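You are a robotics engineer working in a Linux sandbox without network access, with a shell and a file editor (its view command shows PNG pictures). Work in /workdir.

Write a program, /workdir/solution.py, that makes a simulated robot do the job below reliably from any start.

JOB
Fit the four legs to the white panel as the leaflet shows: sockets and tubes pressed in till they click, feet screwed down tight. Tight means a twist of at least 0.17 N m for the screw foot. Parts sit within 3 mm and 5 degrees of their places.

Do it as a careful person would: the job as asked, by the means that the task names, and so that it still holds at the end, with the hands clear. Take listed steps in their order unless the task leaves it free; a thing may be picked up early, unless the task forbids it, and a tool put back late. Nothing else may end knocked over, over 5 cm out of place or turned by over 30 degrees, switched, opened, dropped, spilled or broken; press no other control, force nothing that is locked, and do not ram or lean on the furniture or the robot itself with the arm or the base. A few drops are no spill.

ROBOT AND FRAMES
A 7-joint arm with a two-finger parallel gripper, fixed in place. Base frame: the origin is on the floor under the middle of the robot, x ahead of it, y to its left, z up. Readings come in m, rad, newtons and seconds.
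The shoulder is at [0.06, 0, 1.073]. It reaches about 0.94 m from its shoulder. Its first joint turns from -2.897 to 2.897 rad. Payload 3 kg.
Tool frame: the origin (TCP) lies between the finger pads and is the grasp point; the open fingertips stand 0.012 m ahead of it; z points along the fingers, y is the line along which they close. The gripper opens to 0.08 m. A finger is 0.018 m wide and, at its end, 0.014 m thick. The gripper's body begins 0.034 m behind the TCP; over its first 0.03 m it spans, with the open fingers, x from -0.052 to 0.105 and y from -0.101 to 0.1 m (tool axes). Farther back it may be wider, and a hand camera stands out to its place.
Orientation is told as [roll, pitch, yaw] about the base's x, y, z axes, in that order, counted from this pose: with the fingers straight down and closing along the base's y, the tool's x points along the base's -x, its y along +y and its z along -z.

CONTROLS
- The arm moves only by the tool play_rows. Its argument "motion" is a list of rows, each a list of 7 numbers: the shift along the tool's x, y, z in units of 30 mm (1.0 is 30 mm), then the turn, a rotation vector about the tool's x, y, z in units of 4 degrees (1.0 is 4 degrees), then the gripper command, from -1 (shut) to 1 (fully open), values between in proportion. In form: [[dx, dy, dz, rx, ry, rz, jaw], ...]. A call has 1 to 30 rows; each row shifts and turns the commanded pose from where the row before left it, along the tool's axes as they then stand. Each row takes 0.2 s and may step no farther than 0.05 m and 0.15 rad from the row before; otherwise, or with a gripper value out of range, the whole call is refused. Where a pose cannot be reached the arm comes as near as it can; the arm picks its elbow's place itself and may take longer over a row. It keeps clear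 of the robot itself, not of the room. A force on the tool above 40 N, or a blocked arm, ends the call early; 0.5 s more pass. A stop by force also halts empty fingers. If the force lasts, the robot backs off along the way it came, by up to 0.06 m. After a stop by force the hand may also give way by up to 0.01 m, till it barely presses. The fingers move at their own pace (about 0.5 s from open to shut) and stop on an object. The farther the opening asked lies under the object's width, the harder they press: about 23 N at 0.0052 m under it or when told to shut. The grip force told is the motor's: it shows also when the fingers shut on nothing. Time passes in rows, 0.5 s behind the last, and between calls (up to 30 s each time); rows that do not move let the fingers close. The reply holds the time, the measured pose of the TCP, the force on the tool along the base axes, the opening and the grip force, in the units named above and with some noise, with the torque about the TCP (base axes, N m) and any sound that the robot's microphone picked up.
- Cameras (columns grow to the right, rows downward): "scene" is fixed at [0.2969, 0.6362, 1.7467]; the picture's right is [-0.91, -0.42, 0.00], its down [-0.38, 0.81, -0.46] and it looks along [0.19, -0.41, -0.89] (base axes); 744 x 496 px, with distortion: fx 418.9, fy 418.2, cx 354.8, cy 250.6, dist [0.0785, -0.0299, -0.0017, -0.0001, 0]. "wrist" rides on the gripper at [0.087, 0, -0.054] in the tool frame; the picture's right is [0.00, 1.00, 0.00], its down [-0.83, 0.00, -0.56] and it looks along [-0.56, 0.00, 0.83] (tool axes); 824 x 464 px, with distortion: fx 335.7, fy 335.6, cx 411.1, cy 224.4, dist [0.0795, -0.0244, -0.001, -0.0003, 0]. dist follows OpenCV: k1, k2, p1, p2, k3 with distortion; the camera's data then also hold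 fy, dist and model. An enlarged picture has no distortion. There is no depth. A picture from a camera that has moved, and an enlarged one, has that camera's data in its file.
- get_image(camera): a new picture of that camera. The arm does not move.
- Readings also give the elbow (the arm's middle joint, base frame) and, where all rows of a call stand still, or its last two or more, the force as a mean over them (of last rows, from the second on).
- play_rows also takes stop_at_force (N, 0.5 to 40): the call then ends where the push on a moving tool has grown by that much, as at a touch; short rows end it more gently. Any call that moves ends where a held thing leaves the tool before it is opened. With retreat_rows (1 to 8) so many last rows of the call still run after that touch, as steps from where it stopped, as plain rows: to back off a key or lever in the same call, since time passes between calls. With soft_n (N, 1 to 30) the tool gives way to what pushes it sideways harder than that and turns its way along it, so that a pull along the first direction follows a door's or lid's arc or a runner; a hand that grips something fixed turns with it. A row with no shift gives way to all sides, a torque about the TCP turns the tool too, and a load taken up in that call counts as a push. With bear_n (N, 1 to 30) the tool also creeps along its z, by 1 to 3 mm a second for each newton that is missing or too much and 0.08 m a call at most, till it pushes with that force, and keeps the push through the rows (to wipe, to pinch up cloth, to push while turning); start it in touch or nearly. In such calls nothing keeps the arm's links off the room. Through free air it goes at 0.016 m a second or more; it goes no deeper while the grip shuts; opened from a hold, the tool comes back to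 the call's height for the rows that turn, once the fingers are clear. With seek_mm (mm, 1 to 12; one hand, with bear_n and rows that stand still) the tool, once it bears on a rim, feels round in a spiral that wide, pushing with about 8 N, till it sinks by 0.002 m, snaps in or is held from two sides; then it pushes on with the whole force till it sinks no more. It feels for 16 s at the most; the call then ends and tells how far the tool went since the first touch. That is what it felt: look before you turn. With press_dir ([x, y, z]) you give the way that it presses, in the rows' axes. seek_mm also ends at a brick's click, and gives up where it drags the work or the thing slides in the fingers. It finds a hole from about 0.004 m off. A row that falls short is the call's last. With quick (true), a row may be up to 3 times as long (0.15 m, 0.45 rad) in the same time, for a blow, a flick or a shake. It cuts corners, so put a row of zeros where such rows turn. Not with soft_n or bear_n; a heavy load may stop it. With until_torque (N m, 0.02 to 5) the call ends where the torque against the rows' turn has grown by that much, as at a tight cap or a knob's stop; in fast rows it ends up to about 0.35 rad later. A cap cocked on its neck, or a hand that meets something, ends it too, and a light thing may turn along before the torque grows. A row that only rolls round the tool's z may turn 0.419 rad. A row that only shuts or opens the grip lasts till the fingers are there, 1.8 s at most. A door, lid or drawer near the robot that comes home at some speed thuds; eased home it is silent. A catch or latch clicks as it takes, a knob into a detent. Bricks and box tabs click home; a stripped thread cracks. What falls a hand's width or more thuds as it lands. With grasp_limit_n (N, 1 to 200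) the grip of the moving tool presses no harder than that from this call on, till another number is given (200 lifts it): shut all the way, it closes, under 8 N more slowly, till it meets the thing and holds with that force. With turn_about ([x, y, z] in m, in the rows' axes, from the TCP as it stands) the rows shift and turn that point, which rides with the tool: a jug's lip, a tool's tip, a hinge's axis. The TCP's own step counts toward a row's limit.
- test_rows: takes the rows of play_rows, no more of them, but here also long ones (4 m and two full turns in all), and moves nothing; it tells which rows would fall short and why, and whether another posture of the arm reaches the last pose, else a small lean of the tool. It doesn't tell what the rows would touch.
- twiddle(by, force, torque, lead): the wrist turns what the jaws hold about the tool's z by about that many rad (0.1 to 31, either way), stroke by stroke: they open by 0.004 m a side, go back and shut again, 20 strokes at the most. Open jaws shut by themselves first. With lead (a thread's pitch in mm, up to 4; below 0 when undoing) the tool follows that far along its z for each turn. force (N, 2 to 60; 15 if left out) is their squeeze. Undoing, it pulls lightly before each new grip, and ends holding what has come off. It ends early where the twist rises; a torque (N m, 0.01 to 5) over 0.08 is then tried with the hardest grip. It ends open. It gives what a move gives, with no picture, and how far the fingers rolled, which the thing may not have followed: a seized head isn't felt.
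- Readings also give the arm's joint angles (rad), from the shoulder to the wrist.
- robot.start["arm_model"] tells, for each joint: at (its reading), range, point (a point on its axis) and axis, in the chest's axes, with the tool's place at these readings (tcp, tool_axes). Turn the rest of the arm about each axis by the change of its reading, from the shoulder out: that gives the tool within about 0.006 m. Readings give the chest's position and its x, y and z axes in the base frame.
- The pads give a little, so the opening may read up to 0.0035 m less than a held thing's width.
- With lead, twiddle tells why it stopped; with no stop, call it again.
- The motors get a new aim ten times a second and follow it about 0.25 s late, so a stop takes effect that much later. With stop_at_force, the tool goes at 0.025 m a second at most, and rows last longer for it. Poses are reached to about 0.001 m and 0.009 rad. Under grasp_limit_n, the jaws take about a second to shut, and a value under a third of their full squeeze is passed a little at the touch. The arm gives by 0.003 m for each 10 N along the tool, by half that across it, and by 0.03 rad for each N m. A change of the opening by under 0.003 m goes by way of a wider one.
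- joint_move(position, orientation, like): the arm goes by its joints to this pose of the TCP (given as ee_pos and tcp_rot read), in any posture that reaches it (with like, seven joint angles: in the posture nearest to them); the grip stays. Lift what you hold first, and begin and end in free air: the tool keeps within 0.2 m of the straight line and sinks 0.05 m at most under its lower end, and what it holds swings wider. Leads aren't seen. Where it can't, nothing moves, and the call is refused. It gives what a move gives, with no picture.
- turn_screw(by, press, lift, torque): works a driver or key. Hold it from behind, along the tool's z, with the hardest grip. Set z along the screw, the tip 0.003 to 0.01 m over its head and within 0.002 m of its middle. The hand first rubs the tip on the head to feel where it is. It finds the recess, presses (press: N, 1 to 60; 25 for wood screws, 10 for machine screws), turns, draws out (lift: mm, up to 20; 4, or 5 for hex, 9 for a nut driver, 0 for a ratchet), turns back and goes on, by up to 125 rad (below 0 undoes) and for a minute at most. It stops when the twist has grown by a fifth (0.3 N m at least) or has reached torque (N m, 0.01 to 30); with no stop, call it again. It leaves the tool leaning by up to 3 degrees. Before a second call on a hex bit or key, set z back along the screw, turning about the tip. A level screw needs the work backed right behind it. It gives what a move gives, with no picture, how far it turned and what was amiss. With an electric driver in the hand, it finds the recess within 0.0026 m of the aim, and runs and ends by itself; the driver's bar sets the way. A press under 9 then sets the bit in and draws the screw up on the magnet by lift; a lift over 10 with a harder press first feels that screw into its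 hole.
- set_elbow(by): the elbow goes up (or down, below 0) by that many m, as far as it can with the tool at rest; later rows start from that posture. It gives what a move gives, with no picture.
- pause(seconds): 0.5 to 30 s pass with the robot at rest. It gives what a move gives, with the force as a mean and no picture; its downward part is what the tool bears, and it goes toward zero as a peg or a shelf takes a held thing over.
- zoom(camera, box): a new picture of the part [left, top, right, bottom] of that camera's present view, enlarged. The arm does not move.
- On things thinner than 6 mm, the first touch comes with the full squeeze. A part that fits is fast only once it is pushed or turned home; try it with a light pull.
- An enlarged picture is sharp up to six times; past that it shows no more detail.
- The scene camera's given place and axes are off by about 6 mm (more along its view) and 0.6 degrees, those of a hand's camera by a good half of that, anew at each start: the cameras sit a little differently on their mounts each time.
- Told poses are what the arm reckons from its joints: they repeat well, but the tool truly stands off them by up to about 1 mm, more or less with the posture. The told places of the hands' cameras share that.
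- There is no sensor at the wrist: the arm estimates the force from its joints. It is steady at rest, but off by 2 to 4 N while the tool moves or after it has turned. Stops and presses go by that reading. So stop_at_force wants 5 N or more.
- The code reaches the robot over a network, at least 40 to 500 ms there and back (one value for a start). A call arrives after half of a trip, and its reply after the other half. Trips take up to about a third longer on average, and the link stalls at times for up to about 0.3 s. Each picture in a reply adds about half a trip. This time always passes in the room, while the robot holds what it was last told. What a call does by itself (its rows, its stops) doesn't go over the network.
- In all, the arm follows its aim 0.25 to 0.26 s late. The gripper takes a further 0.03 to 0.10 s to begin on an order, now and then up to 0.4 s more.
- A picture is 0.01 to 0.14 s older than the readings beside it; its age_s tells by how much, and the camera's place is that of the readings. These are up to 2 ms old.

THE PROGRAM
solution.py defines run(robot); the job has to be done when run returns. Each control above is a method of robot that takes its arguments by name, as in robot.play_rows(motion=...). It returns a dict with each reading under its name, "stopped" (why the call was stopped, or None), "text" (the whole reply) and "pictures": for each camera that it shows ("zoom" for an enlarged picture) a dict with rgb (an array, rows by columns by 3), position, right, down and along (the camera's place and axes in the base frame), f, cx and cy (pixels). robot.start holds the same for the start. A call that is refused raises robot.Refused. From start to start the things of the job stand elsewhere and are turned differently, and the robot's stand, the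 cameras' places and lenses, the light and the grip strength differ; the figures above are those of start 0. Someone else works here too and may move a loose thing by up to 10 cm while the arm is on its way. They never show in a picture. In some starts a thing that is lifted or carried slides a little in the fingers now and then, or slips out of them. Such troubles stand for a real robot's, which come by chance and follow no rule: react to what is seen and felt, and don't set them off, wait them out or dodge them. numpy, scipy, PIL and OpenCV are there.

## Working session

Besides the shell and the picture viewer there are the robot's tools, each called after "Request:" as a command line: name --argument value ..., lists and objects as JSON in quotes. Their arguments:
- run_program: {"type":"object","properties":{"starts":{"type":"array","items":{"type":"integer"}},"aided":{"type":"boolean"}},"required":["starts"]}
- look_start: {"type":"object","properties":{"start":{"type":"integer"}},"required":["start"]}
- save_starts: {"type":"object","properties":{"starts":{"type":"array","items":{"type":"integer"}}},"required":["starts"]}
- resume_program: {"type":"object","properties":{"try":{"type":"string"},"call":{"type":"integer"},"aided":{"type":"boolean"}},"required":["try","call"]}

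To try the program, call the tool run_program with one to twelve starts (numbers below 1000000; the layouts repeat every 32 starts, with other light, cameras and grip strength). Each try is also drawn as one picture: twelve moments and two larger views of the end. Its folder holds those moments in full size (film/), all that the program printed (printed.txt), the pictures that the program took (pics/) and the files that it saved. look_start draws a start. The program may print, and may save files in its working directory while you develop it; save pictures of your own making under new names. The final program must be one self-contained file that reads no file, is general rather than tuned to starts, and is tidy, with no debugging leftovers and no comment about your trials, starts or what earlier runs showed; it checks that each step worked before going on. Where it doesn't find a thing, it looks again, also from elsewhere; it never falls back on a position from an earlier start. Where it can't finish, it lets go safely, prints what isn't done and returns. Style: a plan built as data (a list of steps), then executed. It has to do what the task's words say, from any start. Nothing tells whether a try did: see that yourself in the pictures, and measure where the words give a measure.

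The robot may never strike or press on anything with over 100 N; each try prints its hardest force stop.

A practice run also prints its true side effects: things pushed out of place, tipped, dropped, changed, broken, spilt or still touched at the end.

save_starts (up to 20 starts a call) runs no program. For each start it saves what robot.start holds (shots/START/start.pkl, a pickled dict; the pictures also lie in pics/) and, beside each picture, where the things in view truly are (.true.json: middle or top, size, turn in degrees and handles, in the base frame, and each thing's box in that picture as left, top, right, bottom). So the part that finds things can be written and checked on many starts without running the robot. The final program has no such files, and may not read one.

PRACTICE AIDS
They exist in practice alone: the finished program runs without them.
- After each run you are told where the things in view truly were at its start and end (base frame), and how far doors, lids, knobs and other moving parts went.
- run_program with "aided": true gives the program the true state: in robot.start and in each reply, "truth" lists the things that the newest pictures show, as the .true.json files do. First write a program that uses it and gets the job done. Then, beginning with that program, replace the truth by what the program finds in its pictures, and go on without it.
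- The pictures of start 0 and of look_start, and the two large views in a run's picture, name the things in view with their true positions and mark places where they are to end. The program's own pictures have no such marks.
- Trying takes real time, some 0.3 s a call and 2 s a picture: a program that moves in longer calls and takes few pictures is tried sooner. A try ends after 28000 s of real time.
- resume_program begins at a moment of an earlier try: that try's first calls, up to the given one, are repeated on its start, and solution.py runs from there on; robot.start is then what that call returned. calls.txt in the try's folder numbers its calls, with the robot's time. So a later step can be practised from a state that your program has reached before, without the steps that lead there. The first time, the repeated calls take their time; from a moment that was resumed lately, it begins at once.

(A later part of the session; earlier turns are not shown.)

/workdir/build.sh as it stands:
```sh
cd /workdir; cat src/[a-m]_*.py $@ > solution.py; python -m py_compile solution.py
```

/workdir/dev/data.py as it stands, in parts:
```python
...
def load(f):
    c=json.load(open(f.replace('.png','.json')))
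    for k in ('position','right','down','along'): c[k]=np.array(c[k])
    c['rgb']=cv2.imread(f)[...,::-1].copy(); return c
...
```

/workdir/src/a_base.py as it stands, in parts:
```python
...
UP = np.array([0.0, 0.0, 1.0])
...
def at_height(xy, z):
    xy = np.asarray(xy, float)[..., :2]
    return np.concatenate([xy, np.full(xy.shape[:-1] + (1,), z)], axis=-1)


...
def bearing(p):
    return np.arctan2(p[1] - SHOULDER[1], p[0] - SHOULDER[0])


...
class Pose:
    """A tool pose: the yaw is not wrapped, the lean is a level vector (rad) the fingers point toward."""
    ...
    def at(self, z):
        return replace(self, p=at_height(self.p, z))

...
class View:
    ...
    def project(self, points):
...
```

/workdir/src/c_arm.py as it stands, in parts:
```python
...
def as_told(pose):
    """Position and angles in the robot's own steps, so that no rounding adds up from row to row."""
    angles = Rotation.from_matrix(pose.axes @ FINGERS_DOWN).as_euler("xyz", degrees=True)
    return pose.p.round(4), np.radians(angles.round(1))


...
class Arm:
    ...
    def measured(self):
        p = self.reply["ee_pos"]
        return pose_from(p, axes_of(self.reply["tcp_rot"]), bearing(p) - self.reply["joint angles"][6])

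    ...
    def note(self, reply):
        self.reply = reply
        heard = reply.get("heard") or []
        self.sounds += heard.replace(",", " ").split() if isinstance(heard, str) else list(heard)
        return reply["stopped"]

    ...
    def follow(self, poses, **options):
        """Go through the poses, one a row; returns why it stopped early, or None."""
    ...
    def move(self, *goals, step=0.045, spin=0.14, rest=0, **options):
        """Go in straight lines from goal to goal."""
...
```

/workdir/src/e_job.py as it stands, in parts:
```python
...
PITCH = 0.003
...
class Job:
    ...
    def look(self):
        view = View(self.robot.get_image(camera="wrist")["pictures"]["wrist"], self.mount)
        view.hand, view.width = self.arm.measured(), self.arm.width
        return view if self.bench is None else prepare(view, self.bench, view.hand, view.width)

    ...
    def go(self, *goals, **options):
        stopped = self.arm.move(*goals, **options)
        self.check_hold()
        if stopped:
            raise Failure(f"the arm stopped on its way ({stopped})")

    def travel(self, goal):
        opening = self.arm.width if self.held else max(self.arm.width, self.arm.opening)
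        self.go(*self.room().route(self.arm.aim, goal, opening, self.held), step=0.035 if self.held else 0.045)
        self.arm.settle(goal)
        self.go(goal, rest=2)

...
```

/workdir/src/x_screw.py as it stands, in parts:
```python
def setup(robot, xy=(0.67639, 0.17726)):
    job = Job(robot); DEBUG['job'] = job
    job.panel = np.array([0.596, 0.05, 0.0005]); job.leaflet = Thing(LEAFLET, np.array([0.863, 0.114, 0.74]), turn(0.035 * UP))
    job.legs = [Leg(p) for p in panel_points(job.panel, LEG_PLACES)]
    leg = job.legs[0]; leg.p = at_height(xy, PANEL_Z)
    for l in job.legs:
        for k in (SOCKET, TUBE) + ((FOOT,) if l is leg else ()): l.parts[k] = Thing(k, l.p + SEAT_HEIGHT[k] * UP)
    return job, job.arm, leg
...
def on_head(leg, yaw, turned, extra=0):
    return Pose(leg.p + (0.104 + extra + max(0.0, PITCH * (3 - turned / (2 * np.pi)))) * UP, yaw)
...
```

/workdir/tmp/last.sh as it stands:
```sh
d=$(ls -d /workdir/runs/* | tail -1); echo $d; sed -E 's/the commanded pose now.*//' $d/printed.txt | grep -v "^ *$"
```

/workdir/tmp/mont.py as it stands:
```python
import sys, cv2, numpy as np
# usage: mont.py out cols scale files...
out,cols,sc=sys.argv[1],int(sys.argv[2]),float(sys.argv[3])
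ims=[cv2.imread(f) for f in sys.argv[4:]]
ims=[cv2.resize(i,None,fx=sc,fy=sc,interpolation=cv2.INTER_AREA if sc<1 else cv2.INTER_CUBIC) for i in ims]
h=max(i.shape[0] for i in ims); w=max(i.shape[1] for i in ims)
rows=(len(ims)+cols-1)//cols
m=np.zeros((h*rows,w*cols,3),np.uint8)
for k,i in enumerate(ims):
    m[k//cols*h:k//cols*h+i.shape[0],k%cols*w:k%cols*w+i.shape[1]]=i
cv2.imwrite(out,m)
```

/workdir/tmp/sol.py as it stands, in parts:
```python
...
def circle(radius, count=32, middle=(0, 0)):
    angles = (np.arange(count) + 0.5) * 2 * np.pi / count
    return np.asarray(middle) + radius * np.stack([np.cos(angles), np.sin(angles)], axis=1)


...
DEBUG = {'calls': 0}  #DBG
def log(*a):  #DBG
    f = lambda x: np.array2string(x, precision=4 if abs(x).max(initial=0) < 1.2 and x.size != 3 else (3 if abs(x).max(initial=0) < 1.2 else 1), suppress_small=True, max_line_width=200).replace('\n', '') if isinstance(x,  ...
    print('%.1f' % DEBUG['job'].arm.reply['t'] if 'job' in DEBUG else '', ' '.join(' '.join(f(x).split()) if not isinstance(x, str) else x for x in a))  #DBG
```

```bash
cd /workdir && grep -h "commanded pose now" runs/028_start1/printed.txt | head -2 | cut -c1-600; cat > tmp/e.py <<'EOF'
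def run(robot):
    job = Job(robot); DEBUG['job'] = job; arm = job.arm
    xy = (0.676, 0.178); b = bearing(xy)
    P = Pose(at_height(xy, 0.87), b + 1)
    arm.move(arm.aim.at(1.0), P.at(1.0), P)
    def jm(P, like):
        p, a = as_told(P); arm.note(robot.joint_move(position=p.tolist(), orientation=a.tolist(), like=list(like))); arm.aim = P; log('jm', arm.reply['joint angles'], arm.reply['elbow'], (arm.p - P.p) * 1e3)
    def series(step, per, **kw):
        P = arm.aim; E = []; print('--', step, per, kw)
        ys = [Pose(P.p, P.yaw - step * k) for k in range(1, int(4.8 / step) + 1)]
        for k in range(0, len(ys), per):
            arm.follow(ys[k:k + per], **kw); m = arm.measured()
            E.append(np.r_[(m.p - P.p) * 1e4, m.lean[:2] * 1000, (np.array(arm.reply['elbow'])[1:] - [0, 1.073]) * 1000])
        for n, row in zip('x y z lx ly ey ez'.split(), np.array(E).T.round().astype(int)):
            if n[0] != 'l': print(' ', n, *row)
    P = replace(P, yaw=b + 2.6)
    for step, per, q2 in ((0.14, 1, 1.25), (0.14, 4, 1.2), (0.41, 1, 1.45), (0.41, 3, 1.25)):
        jm(P, [1.33, q2, -0.45 - 0.72 * q2, 1.76, 0.2 + 0.87 * q2, 0.3 + 0.8 * q2, -3.3]); series(step, per, soft_n=30)
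    arm.move(arm.aim.at(1.1)); P = Pose(at_height(xy, 1.1), b + 1)
    jm(P, [b - 0.7, 0.5, 0.8, 1.6, -0.5, 1, -0.7])
    try:
        jm(P, [2.7, -0.6, -2.3, 1.6, -0.5, 1, -0.7])
        arm.move(P.at(0.87)); log(arm.reply['joint angles'])
        for step, per, kw in ((0.41, 1, {}), (0.41, 1, dict(soft_n=30)), (0.14, 3, {})):
            q = np.array(arm.reply['joint angles']); q[[0, 6]] = 2.86, -3.2
            jm(Pose(at_height(xy, 0.87), b + 3.4), q); series(step, per, **kw); log(arm.reply['joint angles'])
    except robot.Refused as e: print(e)
    print(' ' * 3000)
EOF
bash build.sh src/x_screw.py tmp/e.py
```

```text
(no output)
```

Request:
run_program --starts '[1]' --aided true

```text
start 1: the program ran to its end; ended at 161 s after 104 calls; force stops 0; side effects: none; picture: runs/052_start1/film.png
truly, at the start (base frame, m): leg socket middle [0.498, 0.498, 0.758], turned -14.0 degrees; leg tube middle [0.65, -0.367, 0.784], turned 4.0 degrees; screw foot middle [0.633, -0.475, 0.756], turned 21.0 degrees; leg socket middle [0.716, 0.484, 0.758], turned 97.0 degrees; leg tube middle [0.728, -0.341, 0.784], turned -26.0 degrees; screw foot middle [0.531, -0.194, 0.756], turned 174.0 degrees; leg socket middle [0.697, 0.349, 0.758], turned 83.0 degrees; leg tube middle [0.815, -0.154, 0.784], turned -96.0 degrees; screw foot middle [0.454, -0.366, 0.756], turned -66.0 degrees; leg socket middle [0.475, 0.362, 0.758], turned 152.0 degrees; leg tube middle [0.641, -0.26, 0.784], turned -145.0 degrees; screw foot middle [0.44, -0.189, 0.756], turned -14.0 degrees
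truly, at the end (base frame, m): leg socket middle [0.498, 0.498, 0.758], turned -14.0 degrees; leg tube middle [0.65, -0.367, 0.784], turned 4.0 degrees; screw foot middle [0.633, -0.475, 0.756], turned 21.0 degrees; leg socket middle [0.716, 0.484, 0.758], turned 97.0 degrees; leg tube middle [0.728, -0.341, 0.784], turned -26.0 degrees; screw foot middle [0.531, -0.194, 0.756], turned 174.0 degrees; leg socket middle [0.697, 0.349, 0.758], turned 83.0 degrees; leg tube middle [0.815, -0.154, 0.784], turned -96.0 degrees; screw foot middle [0.454, -0.366, 0.756], turned -66.0 degrees; leg socket middle [0.475, 0.362, 0.758], turned 152.0 degrees; leg tube middle [0.641, -0.26, 0.784], turned -145.0 degrees; screw foot middle [0.44, -0.189, 0.756], turned -14.0 degrees; bottom panel middle [0.596, 0.05, 0.749], turned -90.0 degrees; leaflet middle [0.861, 0.115, 0.873], turned -88.0 degrees
```

```bash
cd /workdir && bash tmp/last.sh | cut -c1-200
```

```text
/workdir/runs/052_start1
7.6 jm [1.297, 1.171, -1.292, 1.772, 1.21, 1.236, -3.236] [0.2179, 0.2671, 1.1752] [ 0.1 0. -0.2]
-- 0.14 1 {'soft_n': 30}
  x 1 0 1 1 1 1 2 2 2 -6 -1 -1 -1 -1 -2 -2 -2 -2 -2 -1 -1 -1 -1 5 -2 -2 -2 -2 -3 -3 0 2 2 2
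  y 1 0 -1 -2 -4 -5 -4 -5 -5 -1 3 4 3 2 3 2 0 -1 -1 -3 -4 -4 -4 5 -7 -5 -5 -6 -6 -6 -3 2 1 0
  z -1 -1 -1 -1 -1 -1 0 1 0 0 1 1 1 1 0 0 -1 -1 -1 -1 -1 0 0 1 0 0 0 0 0 0 -1 1 0 0
  ey 267 268 268 268 268 268 269 269 269 270 270 270 270 271 272 272 272 272 273 273 273 273 273 273 274 274 274 274 274 275 275 275 275 275
  ez 102 101 100 100 99 99 98 97 97 97 96 95 95 94 93 92 92 91 90 90 89 89 88 87 87 87 86 86 85 85 84 83 83 82
46.7 jm [1.279, 1.117, -1.248, 1.777, 1.161, 1.19, -3.224] [0.2199, 0.2611, 1.1881] [0.2 0. 0.2]
-- 0.14 4 {'soft_n': 30}
  x -3 4 2 2 -3 0 -1 3 3
  y 3 1 1 0 -3 1 -2 -3 0
  z 5 0 -1 1 3 3 3 5 -4
  ey 263 264 266 268 270 271 273 274 274
  ez 111 108 104 101 98 94 91 88 86
67.5 jm [1.335, 1.353, -1.429, 1.763, 1.381, 1.391, -3.276] [0.2119, 0.2831, 1.1299] [0.2 0. 0.4]
-- 0.41 1 {'soft_n': 30}
  x 2 3 4 1 -3 -3 0 2 2 2 0
  y 1 0 1 3 4 4 4 3 3 1 1
  z 2 -4 4 1 -1 1 1 1 2 -1 -3
  ey 283 284 284 285 285 286 286 286 286 287 287
  ez 59 55 54 51 49 47 44 43 41 40 39
85.7 jm [1.295, 1.168, -1.288, 1.772, 1.208, 1.236, -3.236] [0.2181, 0.2671, 1.1759] [-0.1 0.3 -0.2]
-- 0.41 3 {'soft_n': 30}
  x 2 3 -2 -3
  y -4 -2 4 3
  z 2 0 -1 -3
  ey 269 273 277 279
  ez 97 88 79 73
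98.8 jm [-0.356, 0.346, 0.744, 1.637, -0.244, 1.251, -0.846] [0.2329, -0.0051, 1.35] [ 0.1 -0.1 0.2]
104.5 jm [2.559, -0.463, -2.091, 1.625, -0.414, 1.297, -0.745] [0.2479, -0.0379, 1.338] [ 0. -0.1 0.1]
106.5 [2.62, -0.803, -2.224, 1.812, -0.787, 0.939, -0.531]
110.5 jm [2.512, -0.941, -2.058, 1.792, -0.965, 1.052, -2.852] [0.328, -0.1051, 1.228] [0.1 0. 0.4]
-- 0.41 1 {}
  x 3 -6 2 2 3 -3 -3 3 4 -5 -3
  y 0 0 1 4 1 4 1 4 -1 6 4
  z 6 -4 3 0 8 2 1 -2 -7 -5 -4
  ey -95 -88 -74 -67 -53 -41 -30 -22 -18 -18 -18
  ez 165 172 183 188 198 204 210 212 214 215 215
121.0 [2.878, -0.632, -2.545, 1.845, -0.475, 0.81, 1.41]
127.6 jm [2.513, -0.935, -2.063, 1.794, -0.963, 1.045, -2.848] [0.3269, -0.104, 1.229] [ 0. 0. -0.2]
-- 0.41 1 {'soft_n': 30}
  x 1 -5 -1 0 -1 0 2 1 2 2 -2
  y 5 3 4 1 3 -1 3 0 1 -4 3
  z -1 -2 -3 -2 -3 2 1 -4 2 3 1
  ey -97 -91 -83 -75 -68 -59 -51 -42 -34 -26 -18
  ez 163 170 176 182 188 194 199 203 208 212 214
138.9 [2.878, -0.635, -2.541, 1.838, -0.478, 0.82, 1.414]
145.6 jm [2.512, -0.939, -2.059, 1.794, -0.97, 1.051, -2.845] [0.3272, -0.1049, 1.2279] [-0.4 -0.1 -0.1]
-- 0.14 3 {}
  x -4 -3 -6 -1 -3 -5 5 4 -3 -1 2 3
  y 3 3 4 3 3 9 1 3 -3 -5 2 4
  z -4 7 4 3 9 1 -1 -2 1 -2 0 1
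  ey -95 -85 -76 -73 -71 -75 -74 -72 -71 -73 -64 -60
  ez 165 175 182 184 185 183 183 185 186 184 191 193
161.3 [2.674, -0.756, -2.295, 1.819, -0.712, 0.904, 1.792]
```

```bash
cd /workdir && grep -rh "commanded pose now" runs/*/printed.txt | sed -E 's/.*(.{150}the commanded pose now.{0,300}).*/\1/' | sort | uniq | head -4; tail -5 runs/051_start1/calls.txt | cut -c1-300; grep set_elbow runs/051_start1/calls.txt | head -3
```

```text
 0.0266 | g: 21.1 | heard: snap pop | stops so far: 1 the hardest at 40 N | stopped in row 17: the force on the tool changed by as much as was asked; the commanded pose now lies on the row's line as far along as the tool got
.05 -0.02] | width: 0.0477 | g: 20.5 | stops so far: 1 the hardest at 40 N | stopped in row 9: the force on the tool changed by as much as was asked; the commanded pose now lies on the row's line as far along as the tool got
.3 0.1] | moment: [0.13 0.02 0.06] | width: 0.0407 | g: 21.1 | heard: snap | stopped in row 9: the force on the tool changed by as much as was asked; the commanded pose now lies on the row's line as far along as the tool got
ip_force: 20.7 | joints allow a turn about the tool's z of: [2.967, -3.84] | stopped in row 1: the force on the tool changed by as much as was asked; the commanded pose now lies on the row's line, as far along as the tool got []
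121 133.8 s play_rows
122 134.7 s play_rows
123 135.7 s play_rows
124 136.6 s play_rows
125 137.6 s play_rows
4 9.4 s set_elbow
41 46.7 s set_elbow
60 66.9 s set_elbow
```

View /workdir/runs/052_start1/film.png

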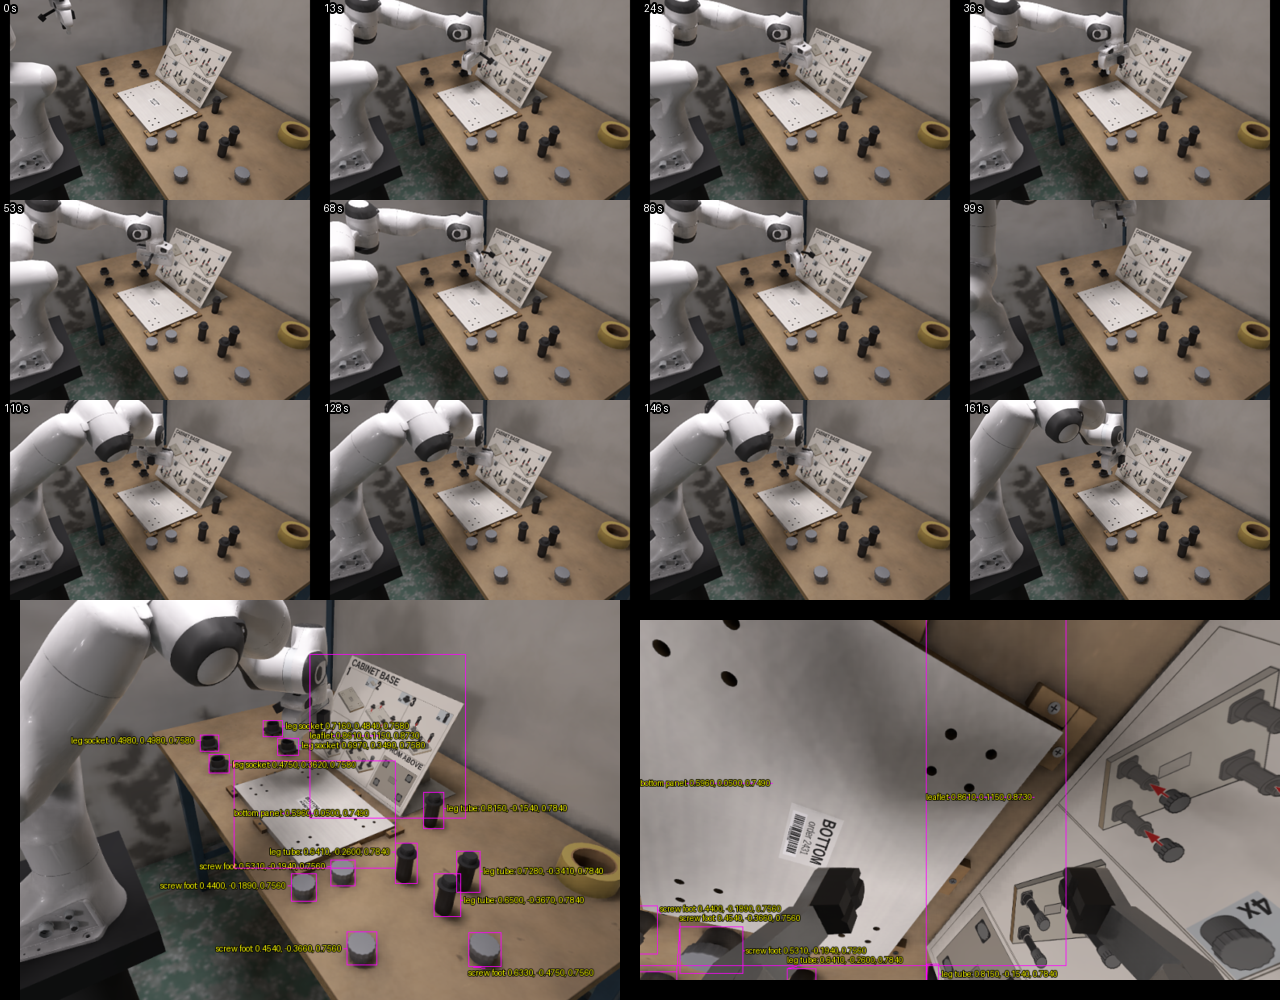

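```bash
cd /workdir && cat > tmp/e.py <<'EOF'
def run(robot):
    job = Job(robot); DEBUG['job'] = job; arm = job.arm
    xy = (0.676, 0.178); b = bearing(xy)
    def jm(P, like):
        p, a = as_told(P); arm.note(robot.joint_move(position=p.tolist(), orientation=a.tolist(), like=list(like))); arm.aim = P; log('jm', arm.reply['joint angles'], arm.reply['elbow'], (arm.p - P.p) * 1e3)
    def series(step, per, **kw):
        P = arm.aim; E = []; print('--', step, per, kw)
        ys = [Pose(P.p, P.yaw - step * k) for k in range(1, int(4.8 / step) + 1)]
        for k in range(0, len(ys), per):
            arm.follow(ys[k:k + per], **kw); m = arm.measured()
            E.append(np.r_[(m.p - P.p) * 1e4, m.lean[:2] * 1000, (np.array(arm.reply['elbow'])[1:] - [0, 1.073]) * 1000])
        for n, row in zip('x y z lx ly ey'.split(), np.array(E).T.round().astype(int)): print(' ', n, *row)
        log(arm.reply['joint angles'])
    P = Pose(at_height(xy, 1.1), b + 1)
    arm.move(arm.aim.at(1.1), P)
    jm(P, [b - 0.7, 0.5, 0.8, 1.6, -0.5, 1, -0.7])
    jm(P, [2.7, -0.6, -2.3, 1.6, -0.5, 1, -0.7])
    for xy, tests in (((0.676, 0.178), ((0.41, 1, {}), (0.41, 1, dict(soft_n=30)), (0.14, 3, {}))), ((0.66, -0.1), ((0.41, 1, {}),)), ((0.52, 0.1), ((0.41, 1, {}),))):
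        P = Pose(at_height(xy, 0.87), bearing(xy) + 3.3)
        for step, per, kw in tests:
            arm.move(replace(arm.aim, yaw=P.yaw), spin=0.41); arm.move(P)
            try:
                arm.note(robot.set_elbow(by=0.15)); log('elbow', arm.reply['joint angles'], arm.reply['elbow'], (arm.p - P.p) * 1e3, arm.reply['text'][-150:].replace('\n', '|'))
            except robot.Refused as e: print(e)
            series(step, per, **kw)
    print(' ' * 3000)
EOF
bash build.sh src/x_screw.py tmp/e.py
```

```text
(no output)
```

Request:
run_program --starts '[1]' --aided true

```text
start 1: the program ran to its end; ended at 99 s after 72 calls; force stops 0; side effects: none; picture: runs/053_start1/film.png
truly, at the start (base frame, m): leg socket middle [0.498, 0.498, 0.758], turned -14.0 degrees; leg tube middle [0.65, -0.367, 0.784], turned 4.0 degrees; screw foot middle [0.633, -0.475, 0.756], turned 21.0 degrees; leg socket middle [0.716, 0.484, 0.758], turned 97.0 degrees; leg tube middle [0.728, -0.341, 0.784], turned -26.0 degrees; screw foot middle [0.531, -0.194, 0.756], turned 174.0 degrees; leg socket middle [0.697, 0.349, 0.758], turned 83.0 degrees; leg tube middle [0.815, -0.154, 0.784], turned -96.0 degrees; screw foot middle [0.454, -0.366, 0.756], turned -66.0 degrees; leg socket middle [0.475, 0.362, 0.758], turned 152.0 degrees; leg tube middle [0.641, -0.26, 0.784], turned -145.0 degrees; screw foot middle [0.44, -0.189, 0.756], turned -14.0 degrees
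truly, at the end (base frame, m): leg socket middle [0.498, 0.498, 0.758], turned -14.0 degrees; leg tube middle [0.65, -0.367, 0.784], turned 4.0 degrees; screw foot middle [0.633, -0.475, 0.756], turned 21.0 degrees; leg tube middle [0.728, -0.341, 0.784], turned -26.0 degrees; screw foot middle [0.531, -0.194, 0.756], turned 174.0 degrees; leg socket middle [0.697, 0.349, 0.758], turned 83.0 degrees; leg tube middle [0.815, -0.154, 0.784], turned -96.0 degrees; screw foot middle [0.454, -0.366, 0.756], turned -66.0 degrees; leg socket middle [0.475, 0.362, 0.758], turned 152.0 degrees; leg tube middle [0.641, -0.26, 0.784], turned -145.0 degrees; screw foot middle [0.44, -0.189, 0.756], turned -14.0 degrees; bottom panel middle [0.596, 0.05, 0.749], turned -90.0 degrees; leaflet middle [0.861, 0.115, 0.873], turned -88.0 degrees
```

```bash
cd /workdir && bash tmp/last.sh | cut -c1-300
```

```text
/workdir/runs/053_start1
5.8 jm [-0.358, 0.353, 0.747, 1.628, -0.246, 1.264, -0.848] [0.2349, -0.0059, 1.3492] [-0.1 0. -0.2]
11.4 jm [2.55, -0.466, -2.08, 1.627, -0.417, 1.295, -0.744] [0.2482, -0.0388, 1.337] [-0.1 -0.1 -0.2]
16.9 elbow [2.855, -0.642, -2.519, 1.84, -0.497, 0.82, -2.99] [0.3072, -0.022, 1.2861] [-0.2 0.7 -0.1]  reach, approached as far as the arm can: row 1|chest position: [0.0, -0.0001, 1.0729]|chest axes: [[1.0, 0.0, 0.0], [0.0, 1.0, 0.0], [0.0, 0.0, 1.0]]
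-- 0.41 1 {}
  x 2 1 2 2 1 6 -1 0 1 3 3
  y 1 -1 -2 -4 -5 4 4 0 -1 -2 -3
  z 2 -1 -1 -3 -3 -5 -1 -1 -1 0 -1
  lx -2 -2 -2 -2 -2 -4 -1 1 2 4 2
  ly 0 1 2 3 5 -1 2 2 2 2 1
  ey -18 -18 -18 -18 -18 -19 -18 -18 -18 -18 -18
27.3 [2.878, -0.632, -2.546, 1.843, -0.475, 0.81, 1.511]
31.9 elbow [2.756, -0.695, -2.402, 1.831, -0.604, 0.857, -2.932] [0.312, -0.0419, 1.277] [ 0.4 -0.3 0.4] ach, approached as far as the arm can: row 1|chest position: [0.0, 0.0, 1.0729]|chest axes: [[1.0, 0.0, 0.0], [0.0, 1.0, -0.0001], [0.0, 0.0001, 1.0]]
-- 0.41 1 {'soft_n': 30}
  x 0 -3 -1 2 0 0 0 2 3 -6 4
  y 5 3 4 2 1 2 1 -2 -4 0 -3
  z -2 2 -2 -1 0 1 0 2 1 -4 0
  lx 0 -3 -1 -5 2 0 -1 -4 -3 -3 -3
  ly 2 3 6 -2 -3 -4 -3 -1 0 2 1
  ey -35 -25 -19 -18 -18 -18 -18 -18 -19 -18 -18
43.2 [2.878, -0.634, -2.545, 1.84, -0.471, 0.815, 1.51]
47.8 elbow [2.747, -0.698, -2.389, 1.831, -0.62, 0.86, -2.922] [0.3119, -0.0439, 1.276] [-0.3 0.4 0.2] t of reach, approached as far as the arm can: row 1|chest position: [0.0, 0.0, 1.0729]|chest axes: [[1.0, 0.0, 0.0], [0.0, 1.0, 0.0], [0.0, 0.0, 1.0]]
-- 0.14 3 {}
  x -2 -4 2 6 -4 0 -2 0 -5 -2 -1 3
  y 1 -1 -4 3 3 -3 1 -5 2 3 -3 -4
  z -5 -1 -7 0 2 -4 1 -2 7 6 4 2
  lx 2 1 0 -3 -3 -4 -1 0 0 0 -2 -2
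  ly -5 -3 -3 -3 -2 0 2 0 0 -2 -1 -1
  ey -62 -75 -74 -73 -72 -75 -74 -73 -71 -74 -65 -62
63.7 [2.669, -0.759, -2.288, 1.817, -0.719, 0.908, 1.895]
70.8 elbow [2.503, -0.511, -2.651, 1.988, -0.349, 0.726, -3.072] [0.2578, -0.0989, 1.3131] [-0.1 0.1 -0.3] ach, approached as far as the arm can: row 1|chest position: [0.0, 0.0, 1.0729]|chest axes: [[1.0, 0.0001, 0.0], [-0.0001, 1.0, 0.0], [0.0, 0.0, 1.0]]
-- 0.41 1 {}
  x 4 4 6 -1 2 2 -4 2 -2 3 6
  y -5 -6 -4 6 2 4 5 3 6 -1 0
  z -2 -3 0 -1 -3 0 0 2 3 2 3
  lx -1 1 0 1 2 2 3 3 2 1 4
  ly 3 5 2 4 4 2 1 -2 -4 -5 1
  ey -94 -89 -94 -92 -95 -89 -91 -92 -90 -93 -92
81.4 [2.546, -0.499, -2.697, 1.991, -0.318, 0.716, 1.422]
88.6 elbow [2.524, -0.208, -2.344, 2.492, -0.298, 0.522, -3.089] [0.1931, -0.0219, 1.3701] [-0.1 0.6 0.3] ach, approached as far as the arm can: row 1|chest position: [0.0, 0.0, 1.0729]|chest axes: [[1.0, 0.0, 0.0], [0.0, 1.0, -0.0001], [0.0, 0.0001, 1.0]]
-- 0.41 1 {}
  x 2 -2 1 -1 0 5 0 0 0 1 1
  y -5 2 -4 0 -2 4 2 -1 2 2 3
  z 3 1 2 2 4 1 2 1 0 0 3
  lx 0 -1 -2 -3 -2 -1 0 1 3 3 3
  ly 0 -2 -1 1 0 3 3 2 4 1 -3
  ey -16 -15 -13 -12 -14 -13 -16 -14 -12 -10 -14
99.2 [2.621, -0.188, -2.436, 2.496, -0.255, 0.513, 1.398]
```

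```bash
cd /workdir && cat > tmp/e.py <<'EOF'
def run(robot):
    job = Job(robot); DEBUG['job'] = job; arm = job.arm
    def jm(P, like):
        p, a = as_told(P); arm.note(robot.joint_move(position=p.tolist(), orientation=a.tolist(), like=list(like))); arm.aim = P; log('jm', arm.reply['joint angles'], arm.reply['elbow'], (arm.p - P.p) * 1e3)
    def series(step, per, lead, **kw):
        P = arm.aim; E = []; print('--', step, per, lead, kw)
        ys = [Pose(P.p - lead * UP * step * k / 6.283, P.yaw - step * k) for k in range(1, int(5 / step) + 1)]
        for k in range(0, len(ys), per):
            arm.follow(ys[k:k + per], **kw); m = arm.measured()
            E.append(np.r_[(m.p - arm.aim.p) * 1e4, m.lean[:2] * 1000, (np.array(arm.reply['elbow'])[2:] - [1.073]) * 1000])
        for n, row in zip('x y z lx ly ez'.split(), np.array(E).T.round().astype(int)): print(' ', n, *row)
    for xy, tests in (((0.676, 0.178), ((0.14, 1, 0), (0.41, 1, 0), (0.41, 1, PITCH))), ((0.76, -0.05), ((0.28, 1, 0), (0.28, 1, PITCH))), ((0.52, 0.1), ((0.28, 1, 0),)), ((0.40, -0.1), ((0.28, 1, 0),))):
        b = bearing(xy); P = Pose(at_height(xy, 0.87), b + 1)
        arm.move(arm.aim.at(1.0), P.at(1.0), P)
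        like = np.array(arm.reply['joint angles']); like[[0, 1, 2, 4, 5]] = [b + 1.1, 1.5, -1.5, 1.5, 1.5]
        jm(P, like)
        P = replace(P, yaw=P.yaw + arm.reply['joint angles'][6] + 3.3)
        for t in tests:
            like = np.array(arm.reply['joint angles']); like[[1, 2, 4, 5, 6]] = 1.57, -1.57, 1.57, 1.57, -3.3
            jm(P, like); series(*t)
    print(' ' * 3000)
EOF
bash build.sh src/x_screw.py tmp/e.py
```

```text
(no output)
```

Request:
run_program --starts '[1]' --aided true

```text
start 1: the program ran to its end; ended at 186 s after 142 calls; force stops 0; side effects: none; picture: runs/054_start1/film.png
truly, at the start (base frame, m): leg socket middle [0.498, 0.498, 0.758], turned -14.0 degrees; leg tube middle [0.65, -0.367, 0.784], turned 4.0 degrees; screw foot middle [0.633, -0.475, 0.756], turned 21.0 degrees; leg socket middle [0.716, 0.484, 0.758], turned 97.0 degrees; leg tube middle [0.728, -0.341, 0.784], turned -26.0 degrees; screw foot middle [0.531, -0.194, 0.756], turned 174.0 degrees; leg socket middle [0.697, 0.349, 0.758], turned 83.0 degrees; leg tube middle [0.815, -0.154, 0.784], turned -96.0 degrees; screw foot middle [0.454, -0.366, 0.756], turned -66.0 degrees; leg socket middle [0.475, 0.362, 0.758], turned 152.0 degrees; leg tube middle [0.641, -0.26, 0.784], turned -145.0 degrees; screw foot middle [0.44, -0.189, 0.756], turned -14.0 degrees
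truly, at the end (base frame, m): leg socket middle [0.498, 0.498, 0.758], turned -14.0 degrees; leg tube middle [0.65, -0.367, 0.784], turned 4.0 degrees; screw foot middle [0.633, -0.475, 0.756], turned 21.0 degrees; leg socket middle [0.716, 0.484, 0.758], turned 97.0 degrees; leg tube middle [0.728, -0.341, 0.784], turned -26.0 degrees; screw foot middle [0.531, -0.194, 0.756], turned 174.0 degrees; leg socket middle [0.697, 0.349, 0.758], turned 83.0 degrees; leg tube middle [0.815, -0.154, 0.784], turned -96.0 degrees; screw foot middle [0.454, -0.366, 0.756], turned -66.0 degrees; leg socket middle [0.475, 0.362, 0.758], turned 152.0 degrees; leg tube middle [0.641, -0.26, 0.784], turned -145.0 degrees; screw foot middle [0.44, -0.189, 0.756], turned -14.0 degrees; bottom panel middle [0.596, 0.05, 0.749], turned -90.0 degrees
```

```bash
cd /workdir && bash tmp/last.sh | cut -c1-300
```

```text
/workdir/runs/054_start1
6.9 jm [1.34, 1.391, -1.456, 1.761, 1.415, 1.426, -1.681] [0.2111, 0.286, 1.1199] [-0.2 0.1 0. ]
10.0 jm [1.349, 1.477, -1.513, 1.761, 1.491, 1.494, -3.309] [0.2101, 0.2891, 1.0981] [-0.3 -0.1 -0.4]
-- 0.14 1 0 {}
  x -2 -2 -1 6 0 2 0 0 0 0 -1 -1 4 4 3 -6 -4 -5 -5 -5 4 2 1 3 3 2 1 0 0 3 2 2 3 2 2
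  y 4 3 3 -5 2 3 3 5 3 4 5 6 -8 -6 -6 0 -2 -2 -1 0 -4 -1 -1 -1 0 0 1 1 2 0 -1 0 -1 0 0
  z -5 -5 -4 2 1 2 0 2 0 -1 0 0 -2 -2 -5 3 2 1 1 1 1 1 1 3 1 0 0 -1 0 5 2 4 2 3 3
  lx 0 2 2 1 -2 -1 -2 -2 -2 -2 -4 -3 -4 0 -1 2 2 0 0 0 2 2 1 2 2 1 1 1 1 1 0 0 0 -1 -1
  ly 0 -1 -1 -2 -1 -3 -1 0 0 0 1 1 2 0 1 1 1 0 2 1 0 2 2 -1 -1 -1 -2 -2 -2 -2 -2 -2 -2 -2 -2
  ez 37 38 40 35 37 33 34 31 33 34 36 37 38 33 35 32 33 35 36 37 33 35 36 31 33 34 35 36 37 33 34 31 33 44 45
50.2 jm [1.349, 1.478, -1.515, 1.759, 1.487, 1.497, -3.302] [0.2102, 0.2891, 1.0978] [-0.1 0.3 0.4]
-- 0.41 1 0 {}
  x 1 4 -2 -1 -3 -3 -2 -1 -2 -2 1 -1
  y -2 -3 0 -2 -5 -6 -3 -5 -6 0 -1 -1
  z 2 0 -2 4 -1 1 -2 2 3 -8 -5 -1
  lx -1 -1 -2 -2 0 -1 0 3 1 1 0 -2
  ly -2 -3 -2 -2 0 2 2 1 -1 -2 -2 -4
  ez 37 33 30 29 26 38 35 32 29 27 39 37
69.0 jm [1.349, 1.468, -1.51, 1.761, 1.48, 1.489, -3.302] [0.21, 0.2891, 1.1003] [-0.5 0.1 0.3]
-- 0.41 1 0.003 {}
  x -2 1 4 -1 0 0 0 2 0 -2 3 1
  y -2 -3 3 -4 -2 -3 -2 -2 0 2 0 0
  z -2 5 1 -2 5 5 -2 0 5 2 6 -2
  lx 0 -1 -2 -2 -1 0 2 4 2 2 0 1
  ly -4 -3 -2 1 1 4 4 0 -2 -5 -4 2
  ez 36 33 30 27 27 38 35 32 29 26 39 36
87.9 jm [0.812, 1.422, -1.436, 1.482, 1.41, 1.449, -1.58] [0.336, 0.1711, 1.1091] [ 0.1 -0.1 -0.2]
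91.2 jm [0.815, 1.48, -1.494, 1.482, 1.477, 1.499, -3.306] [0.3359, 0.173, 1.095] [ 0. -0.4 0.1]
-- 0.28 1 0 {}
  x -6 -3 0 1 2 2 2 1 1 0 1 -1 5 -2 0 -2 -2
  y -2 1 0 5 1 4 3 5 7 -6 -1 5 -2 -1 -1 2 -1
  z -5 6 2 -2 -1 -3 3 -1 2 1 0 -4 -2 0 1 -1 1
  lx 4 4 2 2 1 0 0 -2 -2 -2 -2 0 -2 0 0 -2 -3
  ly 1 1 -1 -2 -3 -3 -3 -3 -2 0 1 0 -1 -1 -1 -1 -1
  ez 31 33 28 27 29 31 28 27 25 36 37 32 34 28 30 26 35
114.8 jm [0.817, 1.482, -1.494, 1.48, 1.475, 1.497, -3.3] [0.3361, 0.1742, 1.095] [-0.2 0.1 -0.4]
-- 0.28 1 0.003 {}
  x -2 -3 -3 -5 -3 -3 8 7 5 0 0 1 -1 1 -1 0 -1
  y 1 0 2 3 0 3 -2 -2 1 6 7 4 1 -3 1 4 6
  z 2 1 -1 -3 -1 -2 -2 3 -1 -1 5 1 -2 -1 -4 -7 -3
  lx 3 -1 -3 -4 -3 -3 -3 -3 -2 -2 1 0 -1 -1 0 -1 -2
  ly -3 -3 -2 0 1 2 1 3 2 2 2 0 2 2 0 -2 1
  ez 31 30 28 27 36 38 33 35 30 32 27 29 35 37 32 29 31
139.7 jm [1.712, 1.384, -1.536, 2.377, 1.468, 1.41, -1.869] [0.0981, 0.3198, 1.129] [0.3 0. 0.2]
142.6 jm [1.714, 1.482, -1.56, 2.375, 1.518, 1.497, -3.306] [0.0969, 0.3231, 1.1001] [0.2 0.1 0.3]
-- 0.28 1 0 {}
  x 1 1 1 2 1 -1 -1 0 -1 -1 0 1 1 0 0 0 -1
  y 1 2 0 1 2 3 0 -1 1 1 -1 -1 -1 -1 -1 -2 -3
  z -3 -3 -2 -2 -3 -3 -3 -3 -3 -3 -2 -1 -2 -2 -1 -1 0
  lx 0 0 0 0 1 1 0 3 2 0 1 0 -1 -1 0 -1 -1
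  ly 0 0 0 0 2 2 0 -1 0 0 -3 -3 -3 -2 -2 -2 -2
  ez 45 42 39 38 56 53 51 47 45 42 40 38 45 43 41 39 37
166.7 jm [1.531, 1.395, -1.585, 2.738, 1.487, 1.414, -1.913] [0.1552, 0.3069, 1.1299] [ 0.4 0. -0.4]
169.5 jm [1.531, 1.497, -1.585, 2.738, 1.531, 1.506, -3.314] [0.1552, 0.312, 1.097] [ 0.4 -0.6 0.2]
-- 0.28 1 0 {}
  x 4 2 1 2 2 2 2 2 -2 -3 -2 1 4 3 4 4 5
  y -5 -6 -9 -4 -3 -4 -4 -5 -2 -3 -5 0 -3 -2 2 0 -1
  z 2 2 2 -4 -1 0 -1 0 1 1 1 1 2 3 1 1 2
  lx 0 0 1 1 3 4 2 3 4 2 0 1 0 -1 0 0 0
  ly 0 0 0 2 0 -1 -2 -2 -2 -4 -4 -4 0 -2 0 0 -2
  ez 45 42 40 60 57 54 51 49 46 43 41 39 59 59 53 54 48
```

```bash
cd /workdir && cat > tmp/e.py <<'EOF'
def run(robot):
    job = Job(robot); DEBUG['job'] = job; arm = job.arm
    def jm(P, like):
        p, a = as_told(P); arm.note(robot.joint_move(position=p.tolist(), orientation=a.tolist(), like=list(like))); arm.aim = P
    def series(step, per, n, **kw):
        P = arm.aim; E = []; print('--', step, per, kw, arm.reply['joint angles'])
        ys = [Pose(P.p, P.yaw - step * k) for k in range(1, n * per + 1)]
        for k in range(-per, len(ys), per):
            if k >= 0: arm.follow(ys[k:k + per], **kw)
            m = arm.measured()
            E.append(np.r_[(m.p - arm.aim.p) * 1e4, m.lean[:2] * 1000, (np.array(arm.reply['elbow'])[2:] - [1.073]) * 1000])
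        print(' ', ' | '.join(n + ' ' + ' '.join(map(str, row)) for n, row in zip('x y z lx ly ez'.split(), np.array(E).T.round().astype(int)) if n[0] != 'l'))
    for xy, tests in (((0.676, 0.178), ((1.36, 0.14, 3, 11), (1.36, 0.14, 1, 12), (1.36, 0.07, 5, 8), (1.36, 0.035, 5, 8), (1.36, 0.0175, 5, 8), (1.36, 0, 5, 3), (1.2, 0.07, 5, 8), (1.2, 0.035, 5, 8), (1.55, 0.035, 5, 8), (1.55, 0.0175, 5, 8))),):
        b = bearing(xy); P = Pose(at_height(xy, 0.87), b + 1)
        arm.move(arm.aim.at(1.0), P.at(1.0), P)
        like = np.array(arm.reply['joint angles']); like[[0, 1, 2, 4, 5]] = [b + 1.1, 1.5, -1.5, 1.5, 1.5]
        jm(P, like)
        P = replace(P, yaw=P.yaw + arm.reply['joint angles'][6] + 3.3)
        for q2, *t in tests:
            jm(P, [1.33, q2, -0.45 - 0.72 * q2, 1.76, 0.2 + 0.87 * q2, 0.3 + 0.8 * q2, -3.3]); series(*t, soft_n=30)
    print(' ' * 3000)
EOF
bash build.sh src/x_screw.py tmp/e.py
```

```text
(no output)
```

Request:
run_program --starts '[1]' --aided true

```text
start 1: the program ran to its end; ended at 170 s after 94 calls; force stops 0; side effects: none; picture: runs/055_start1/film.png
truly, at the start (base frame, m): leg socket middle [0.498, 0.498, 0.758], turned -14.0 degrees; leg tube middle [0.65, -0.367, 0.784], turned 4.0 degrees; screw foot middle [0.633, -0.475, 0.756], turned 21.0 degrees; leg socket middle [0.716, 0.484, 0.758], turned 97.0 degrees; leg tube middle [0.728, -0.341, 0.784], turned -26.0 degrees; screw foot middle [0.531, -0.194, 0.756], turned 174.0 degrees; leg socket middle [0.697, 0.349, 0.758], turned 83.0 degrees; leg tube middle [0.815, -0.154, 0.784], turned -96.0 degrees; screw foot middle [0.454, -0.366, 0.756], turned -66.0 degrees; leg socket middle [0.475, 0.362, 0.758], turned 152.0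 degrees; leg tube middle [0.641, -0.26, 0.784], turned -145.0 degrees; screw foot middle [0.44, -0.189, 0.756], turned -14.0 degrees
truly, at the end (base frame, m): leg socket middle [0.498, 0.498, 0.758], turned -14.0 degrees; leg tube middle [0.65, -0.367, 0.784], turned 4.0 degrees; screw foot middle [0.633, -0.475, 0.756], turned 21.0 degrees; leg socket middle [0.716, 0.484, 0.758], turned 97.0 degrees; leg tube middle [0.728, -0.341, 0.784], turned -26.0 degrees; screw foot middle [0.531, -0.194, 0.756], turned 174.0 degrees; leg socket middle [0.697, 0.349, 0.758], turned 83.0 degrees; leg tube middle [0.815, -0.154, 0.784], turned -96.0 degrees; screw foot middle [0.454, -0.366, 0.756], turned -66.0 degrees; leg socket middle [0.475, 0.362, 0.758], turned 152.0 degrees; leg tube middle [0.641, -0.26, 0.784], turned -145.0 degrees; screw foot middle [0.44, -0.189, 0.756], turned -14.0 degrees; bottom panel middle [0.596, 0.05, 0.749], turned -90.0 degrees; leaflet middle [0.861, 0.115, 0.873], turned -88.0 degrees
```

```bash
cd /workdir && bash tmp/last.sh | cut -c1-300
```

```text
/workdir/runs/055_start1
-- 0.14 3 {'soft_n': 30} [1.319, 1.269, -1.367, 1.765, 1.304, 1.321, -3.285]
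  x 1 0 0 -1 -1 0 0 0 0 2 -2 -1 | y -2 -2 -1 -1 0 3 3 3 2 3 2 1 | z -1 -1 -1 0 1 2 2 3 0 -2 -3 -2 | ez 78 78 78 78 78 78 78 77 76 76 75 74
-- 0.14 1 {'soft_n': 30} [1.321, 1.265, -1.365, 1.766, 1.302, 1.316, -3.279]
  x 2 1 -2 -3 -2 -2 -2 -2 -2 -2 -2 -2 -2 | y 6 6 1 1 1 2 2 3 3 3 4 4 4 | z 3 4 3 3 3 4 4 4 4 4 5 5 -1 | ez 79 79 79 79 79 79 79 79 79 79 79 79 78
-- 0.07 5 {'soft_n': 30} [1.321, 1.269, -1.368, 1.766, 1.307, 1.319, -3.285]
  x 1 1 1 1 1 -1 0 0 0 | y 3 2 3 4 5 3 5 6 6 | z 2 1 2 3 4 1 3 4 5 | ez 78 78 78 78 78 78 77 77 77
-- 0.035 5 {'soft_n': 30} [1.321, 1.267, -1.367, 1.768, 1.306, 1.319, -3.285]
  x -1 -1 -1 0 0 0 0 -1 -1 | y -4 -2 -2 -1 0 1 1 3 4 | z -1 0 0 1 2 3 4 6 3 | ez 78 78 78 79 79 79 79 79 78
-- 0.0175 5 {'soft_n': 30} [1.321, 1.267, -1.367, 1.77, 1.307, 1.321, -3.286]
  x -6 -6 -6 -5 -5 -5 2 2 2 | y -2 0 0 1 2 3 2 5 6 | z 2 3 3 4 4 5 -1 1 2 | ez 79 79 79 79 79 79 78 78 78
-- 0 5 {'soft_n': 30} [1.321, 1.271, -1.368, 1.766, 1.307, 1.321, -3.288]
  x -2 -2 -2 -2 | y 2 3 3 3 | z 0 1 1 1 | ez 78 78 78 78
-- 0.07 5 {'soft_n': 30} [1.302, 1.192, -1.309, 1.772, 1.234, 1.257, -3.267]
  x -1 -2 -3 -5 -6 -6 -5 -3 -3 | y 1 2 2 1 -1 0 0 -4 0 | z 1 0 0 0 0 -2 0 2 4 | ez 97 96 95 94 93 91 90 88 87
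-- 0.035 5 {'soft_n': 30} [1.279, 1.115, -1.246, 1.777, 1.157, 1.189, -3.248]
  x 3 1 2 1 1 1 2 3 3 | y -2 -3 1 1 1 1 0 -2 -3 | z 4 2 0 -3 -3 -2 -1 1 1 | ez 115 114 113 112 111 110 108 107 106
-- 0.035 5 {'soft_n': 30} [1.347, 1.459, -1.503, 1.761, 1.473, 1.48, -3.309]
  x 1 3 3 2 0 -1 0 1 2 | y -3 -4 -4 -4 -4 -4 -4 -5 -5 | z 3 3 2 1 0 0 0 0 1 | ez 30 31 33 35 37 38 40 41 43
-- 0.0175 5 {'soft_n': 30} [1.347, 1.456, -1.501, 1.759, 1.471, 1.478, -3.311]
  x 3 4 5 5 5 4 4 3 2 | y 0 -1 -1 -1 -1 -2 -2 -1 -2 | z 5 5 5 5 5 4 4 3 3 | ez 30 31 32 33 34 35 35 36 37
```

```bash
cd /workdir && cat >> src/x_screw.py <<'EOF'
def jm(arm, P, like):
    p, a = as_told(P); arm.note(arm.robot.joint_move(position=p.tolist(), orientation=a.tolist(), like=[float(v) for v in like])); arm.aim = P
def left(q2, q7): return [1.33, q2, -0.45 - 0.72 * q2, 1.76, 0.2 + 0.87 * q2, 0.3 + 0.8 * q2, q7]
def zoom_on(job, p, radius):
    v = job.look(); px = v.project(p + at_height(circle(radius), 0))
    box = np.r_[px.min(axis=0), px.max(axis=0)].round().astype(int).tolist()
    r = job.robot.zoom(camera='wrist', box=box)
    return v.picture, r['pictures']['zoom'], box
EOF
cat > tmp/e.py <<'EOF'
def run(robot):
    import pickle
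    job, arm, leg = setup(robot, (0.6759, 0.1782)); b = bearing(leg.p); arm.opening = 0.075; D = []
    start = on_head(leg, b + 2.6, 0)
    job.travel(start.at(0.906))
    for posture in range(2):
        job.go(start, step=0.005)
        for k in range(4):
            job.go(replace(start, yaw=start.yaw - k * 1.45), spin=0.4, rest=3)
            D.append((posture, {k: v for k, v in arm.reply.items() if k != 'pictures'}, *zoom_on(job, at_height(leg.p, 0.872), 0.033)))
        job.go(start.at(0.93))
        jm(arm, start.at(0.93), left(1.3, -3.2)); log(arm.reply['joint angles'], arm.sounds)
    pickle.dump(D, open('zooms.pkl', 'wb'))
    print(' ' * 3000)
EOF
bash build.sh src/x_screw.py tmp/e.py
```

```text
(no output)
```

Request:
resume_program --try "028_start1" --call 230 --aided true

```text
start 1: the program ran to its end; ended at 455 s after 36 calls; force stops 0; side effects: none; picture: runs/056_start1/film.png
truly, at the start (base frame, m): leg socket middle [0.498, 0.498, 0.758], turned -14.0 degrees; leg tube middle [0.65, -0.367, 0.784], turned 4.0 degrees; screw foot middle [0.633, -0.475, 0.756], turned 21.0 degrees; leg socket middle [0.716, 0.484, 0.758], turned 97.0 degrees; leg tube middle [0.728, -0.341, 0.784], turned -26.0 degrees; screw foot middle [0.531, -0.194, 0.756], turned 174.0 degrees; leg socket middle [0.697, 0.349, 0.758], turned 83.0 degrees; leg tube middle [0.815, -0.154, 0.784], turned -96.0 degrees; screw foot middle [0.454, -0.366, 0.756], turned -66.0 degrees; leg socket middle [0.475, 0.362, 0.758], turned 152.0 degrees; leg tube middle [0.641, -0.26, 0.784], turned -145.0 degrees; screw foot middle [0.44, -0.189, 0.756], turned -14.0 degrees
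truly, at the end (base frame, m): leg socket middle [0.515, -0.078, 0.766], turned -90.0 degrees; leg tube middle [0.675, 0.178, 0.808], turned -34.0 degrees; screw foot middle [0.633, -0.475, 0.756], turned 21.0 degrees; leg socket middle [0.515, 0.178, 0.766], turned 90.0 degrees; leg tube middle [0.515, 0.178, 0.807], turned -41.0 degrees; screw foot middle [0.531, -0.194, 0.756], turned 174.0 degrees; leg socket middle [0.675, 0.178, 0.767], turned -90.0 degrees; leg tube middle [0.515, -0.078, 0.807], turned -82.0 degrees; screw foot middle [0.675, 0.178, 0.861], turned -89.0 degrees; leg socket middle [0.675, -0.078, 0.766], turned 180.0 degrees; leg tube middle [0.675, -0.078, 0.807], turned -2.0 degrees; screw foot middle [0.44, -0.189, 0.756], turned -14.0 degrees; leaflet middle [0.861, 0.115, 0.873], turned -88.0 degrees; bottom panel middle [0.595, 0.05, 0.749], turned -90.0 degrees
```

```bash
cd /workdir && bash tmp/last.sh | cut -c1-300; ls runs/056*/ runs/056*/pics | tail -42
```

```text
/workdir/runs/056_start1
431.9 [1.333, 1.15, -1.41, 1.758, 1.173, 1.347, -3.224] ['pop']
454.4 [1.333, 1.147, -1.408, 1.761, 1.175, 1.346, -3.229] ['pop']
runs/056_start1/:
calls.txt
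film
film.png
pics
printed.txt
solution.py
zooms.pkl

runs/056_start1/pics:
277_wrist.json
277_wrist.png
278_zoom.json
278_zoom.png
280_wrist.json
280_wrist.png
281_zoom.json
281_zoom.png
284_wrist.json
284_wrist.png
285_zoom.json
285_zoom.png
287_wrist.json
287_wrist.png
288_zoom.json
288_zoom.png
294_wrist.json
294_wrist.png
295_zoom.json
295_zoom.png
298_wrist.json
298_wrist.png
299_zoom.json
299_zoom.png
301_wrist.json
301_wrist.png
302_zoom.json
302_zoom.png
304_wrist.json
304_wrist.png
305_zoom.json
305_zoom.png
```

```bash
cd /workdir && python tmp/mont.py tmp/a.png 3 0.6 runs/056_start1/pics/277_wrist.png runs/056_start1/pics/{278,281,285,295,299}_zoom.png; cat runs/056_start1/pics/278_zoom.json; tail -38 runs/056_start1/calls.txt | head -22; python -c "
import pickle
D=pickle.load(open('runs/056_start1/zooms.pkl','rb'))
for d in D: print(d[1]['ee_pos'],d[1].get('heard'),d[4],d[3]['rgb'].shape)"
```

```text
{"position": [0.7602, 0.1562, 0.9233], "right": [-0.2583, -0.966, 0.006], "down": [-0.7952, 0.2162, 0.5666], "along": [-0.5486, 0.1416, -0.824], "f": 1084.4, "cx": 408.9, "cy": -228.6, "age_s": 0.03}229 395.6 s play_rows
230 397.1 s play_rows
231 403.9 s play_rows
232 404.8 s play_rows
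233 406.4 s joint_move
234 407.5 s play_rows
235 409.7 s play_rows
236 411.0 s play_rows
237 411.2 s get_image
238 411.6 s zoom
239 413.8 s play_rows
240 414.0 s get_image
241 414.4 s zoom
242 416.6 s play_rows
243 416.9 s get_image
244 417.2 s zoom
245 419.5 s play_rows
246 419.7 s get_image
247 420.0 s zoom
248 426.9 s play_rows
249 428.1 s play_rows
250 431.9 s joint_move
[0.6759, 0.1787, 0.8711] None [286, 296, 538, 443] (460, 824, 3)
[0.6758, 0.1786, 0.8714] None [286, 295, 539, 443] (460, 824, 3)
[0.6751, 0.178, 0.8707] None [286, 298, 539, 446] (460, 824, 3)
[0.6759, 0.1783, 0.8709] None [284, 294, 537, 443] (460, 824, 3)
[0.676, 0.1778, 0.8709] None [284, 294, 535, 441] (460, 824, 3)
[0.6757, 0.1781, 0.871] None [285, 295, 537, 444] (460, 824, 3)
[0.6759, 0.1778, 0.871] None [288, 294, 540, 443] (460, 824, 3)
[0.6757, 0.1779, 0.8711] None [286, 292, 539, 441] (460, 824, 3)
```

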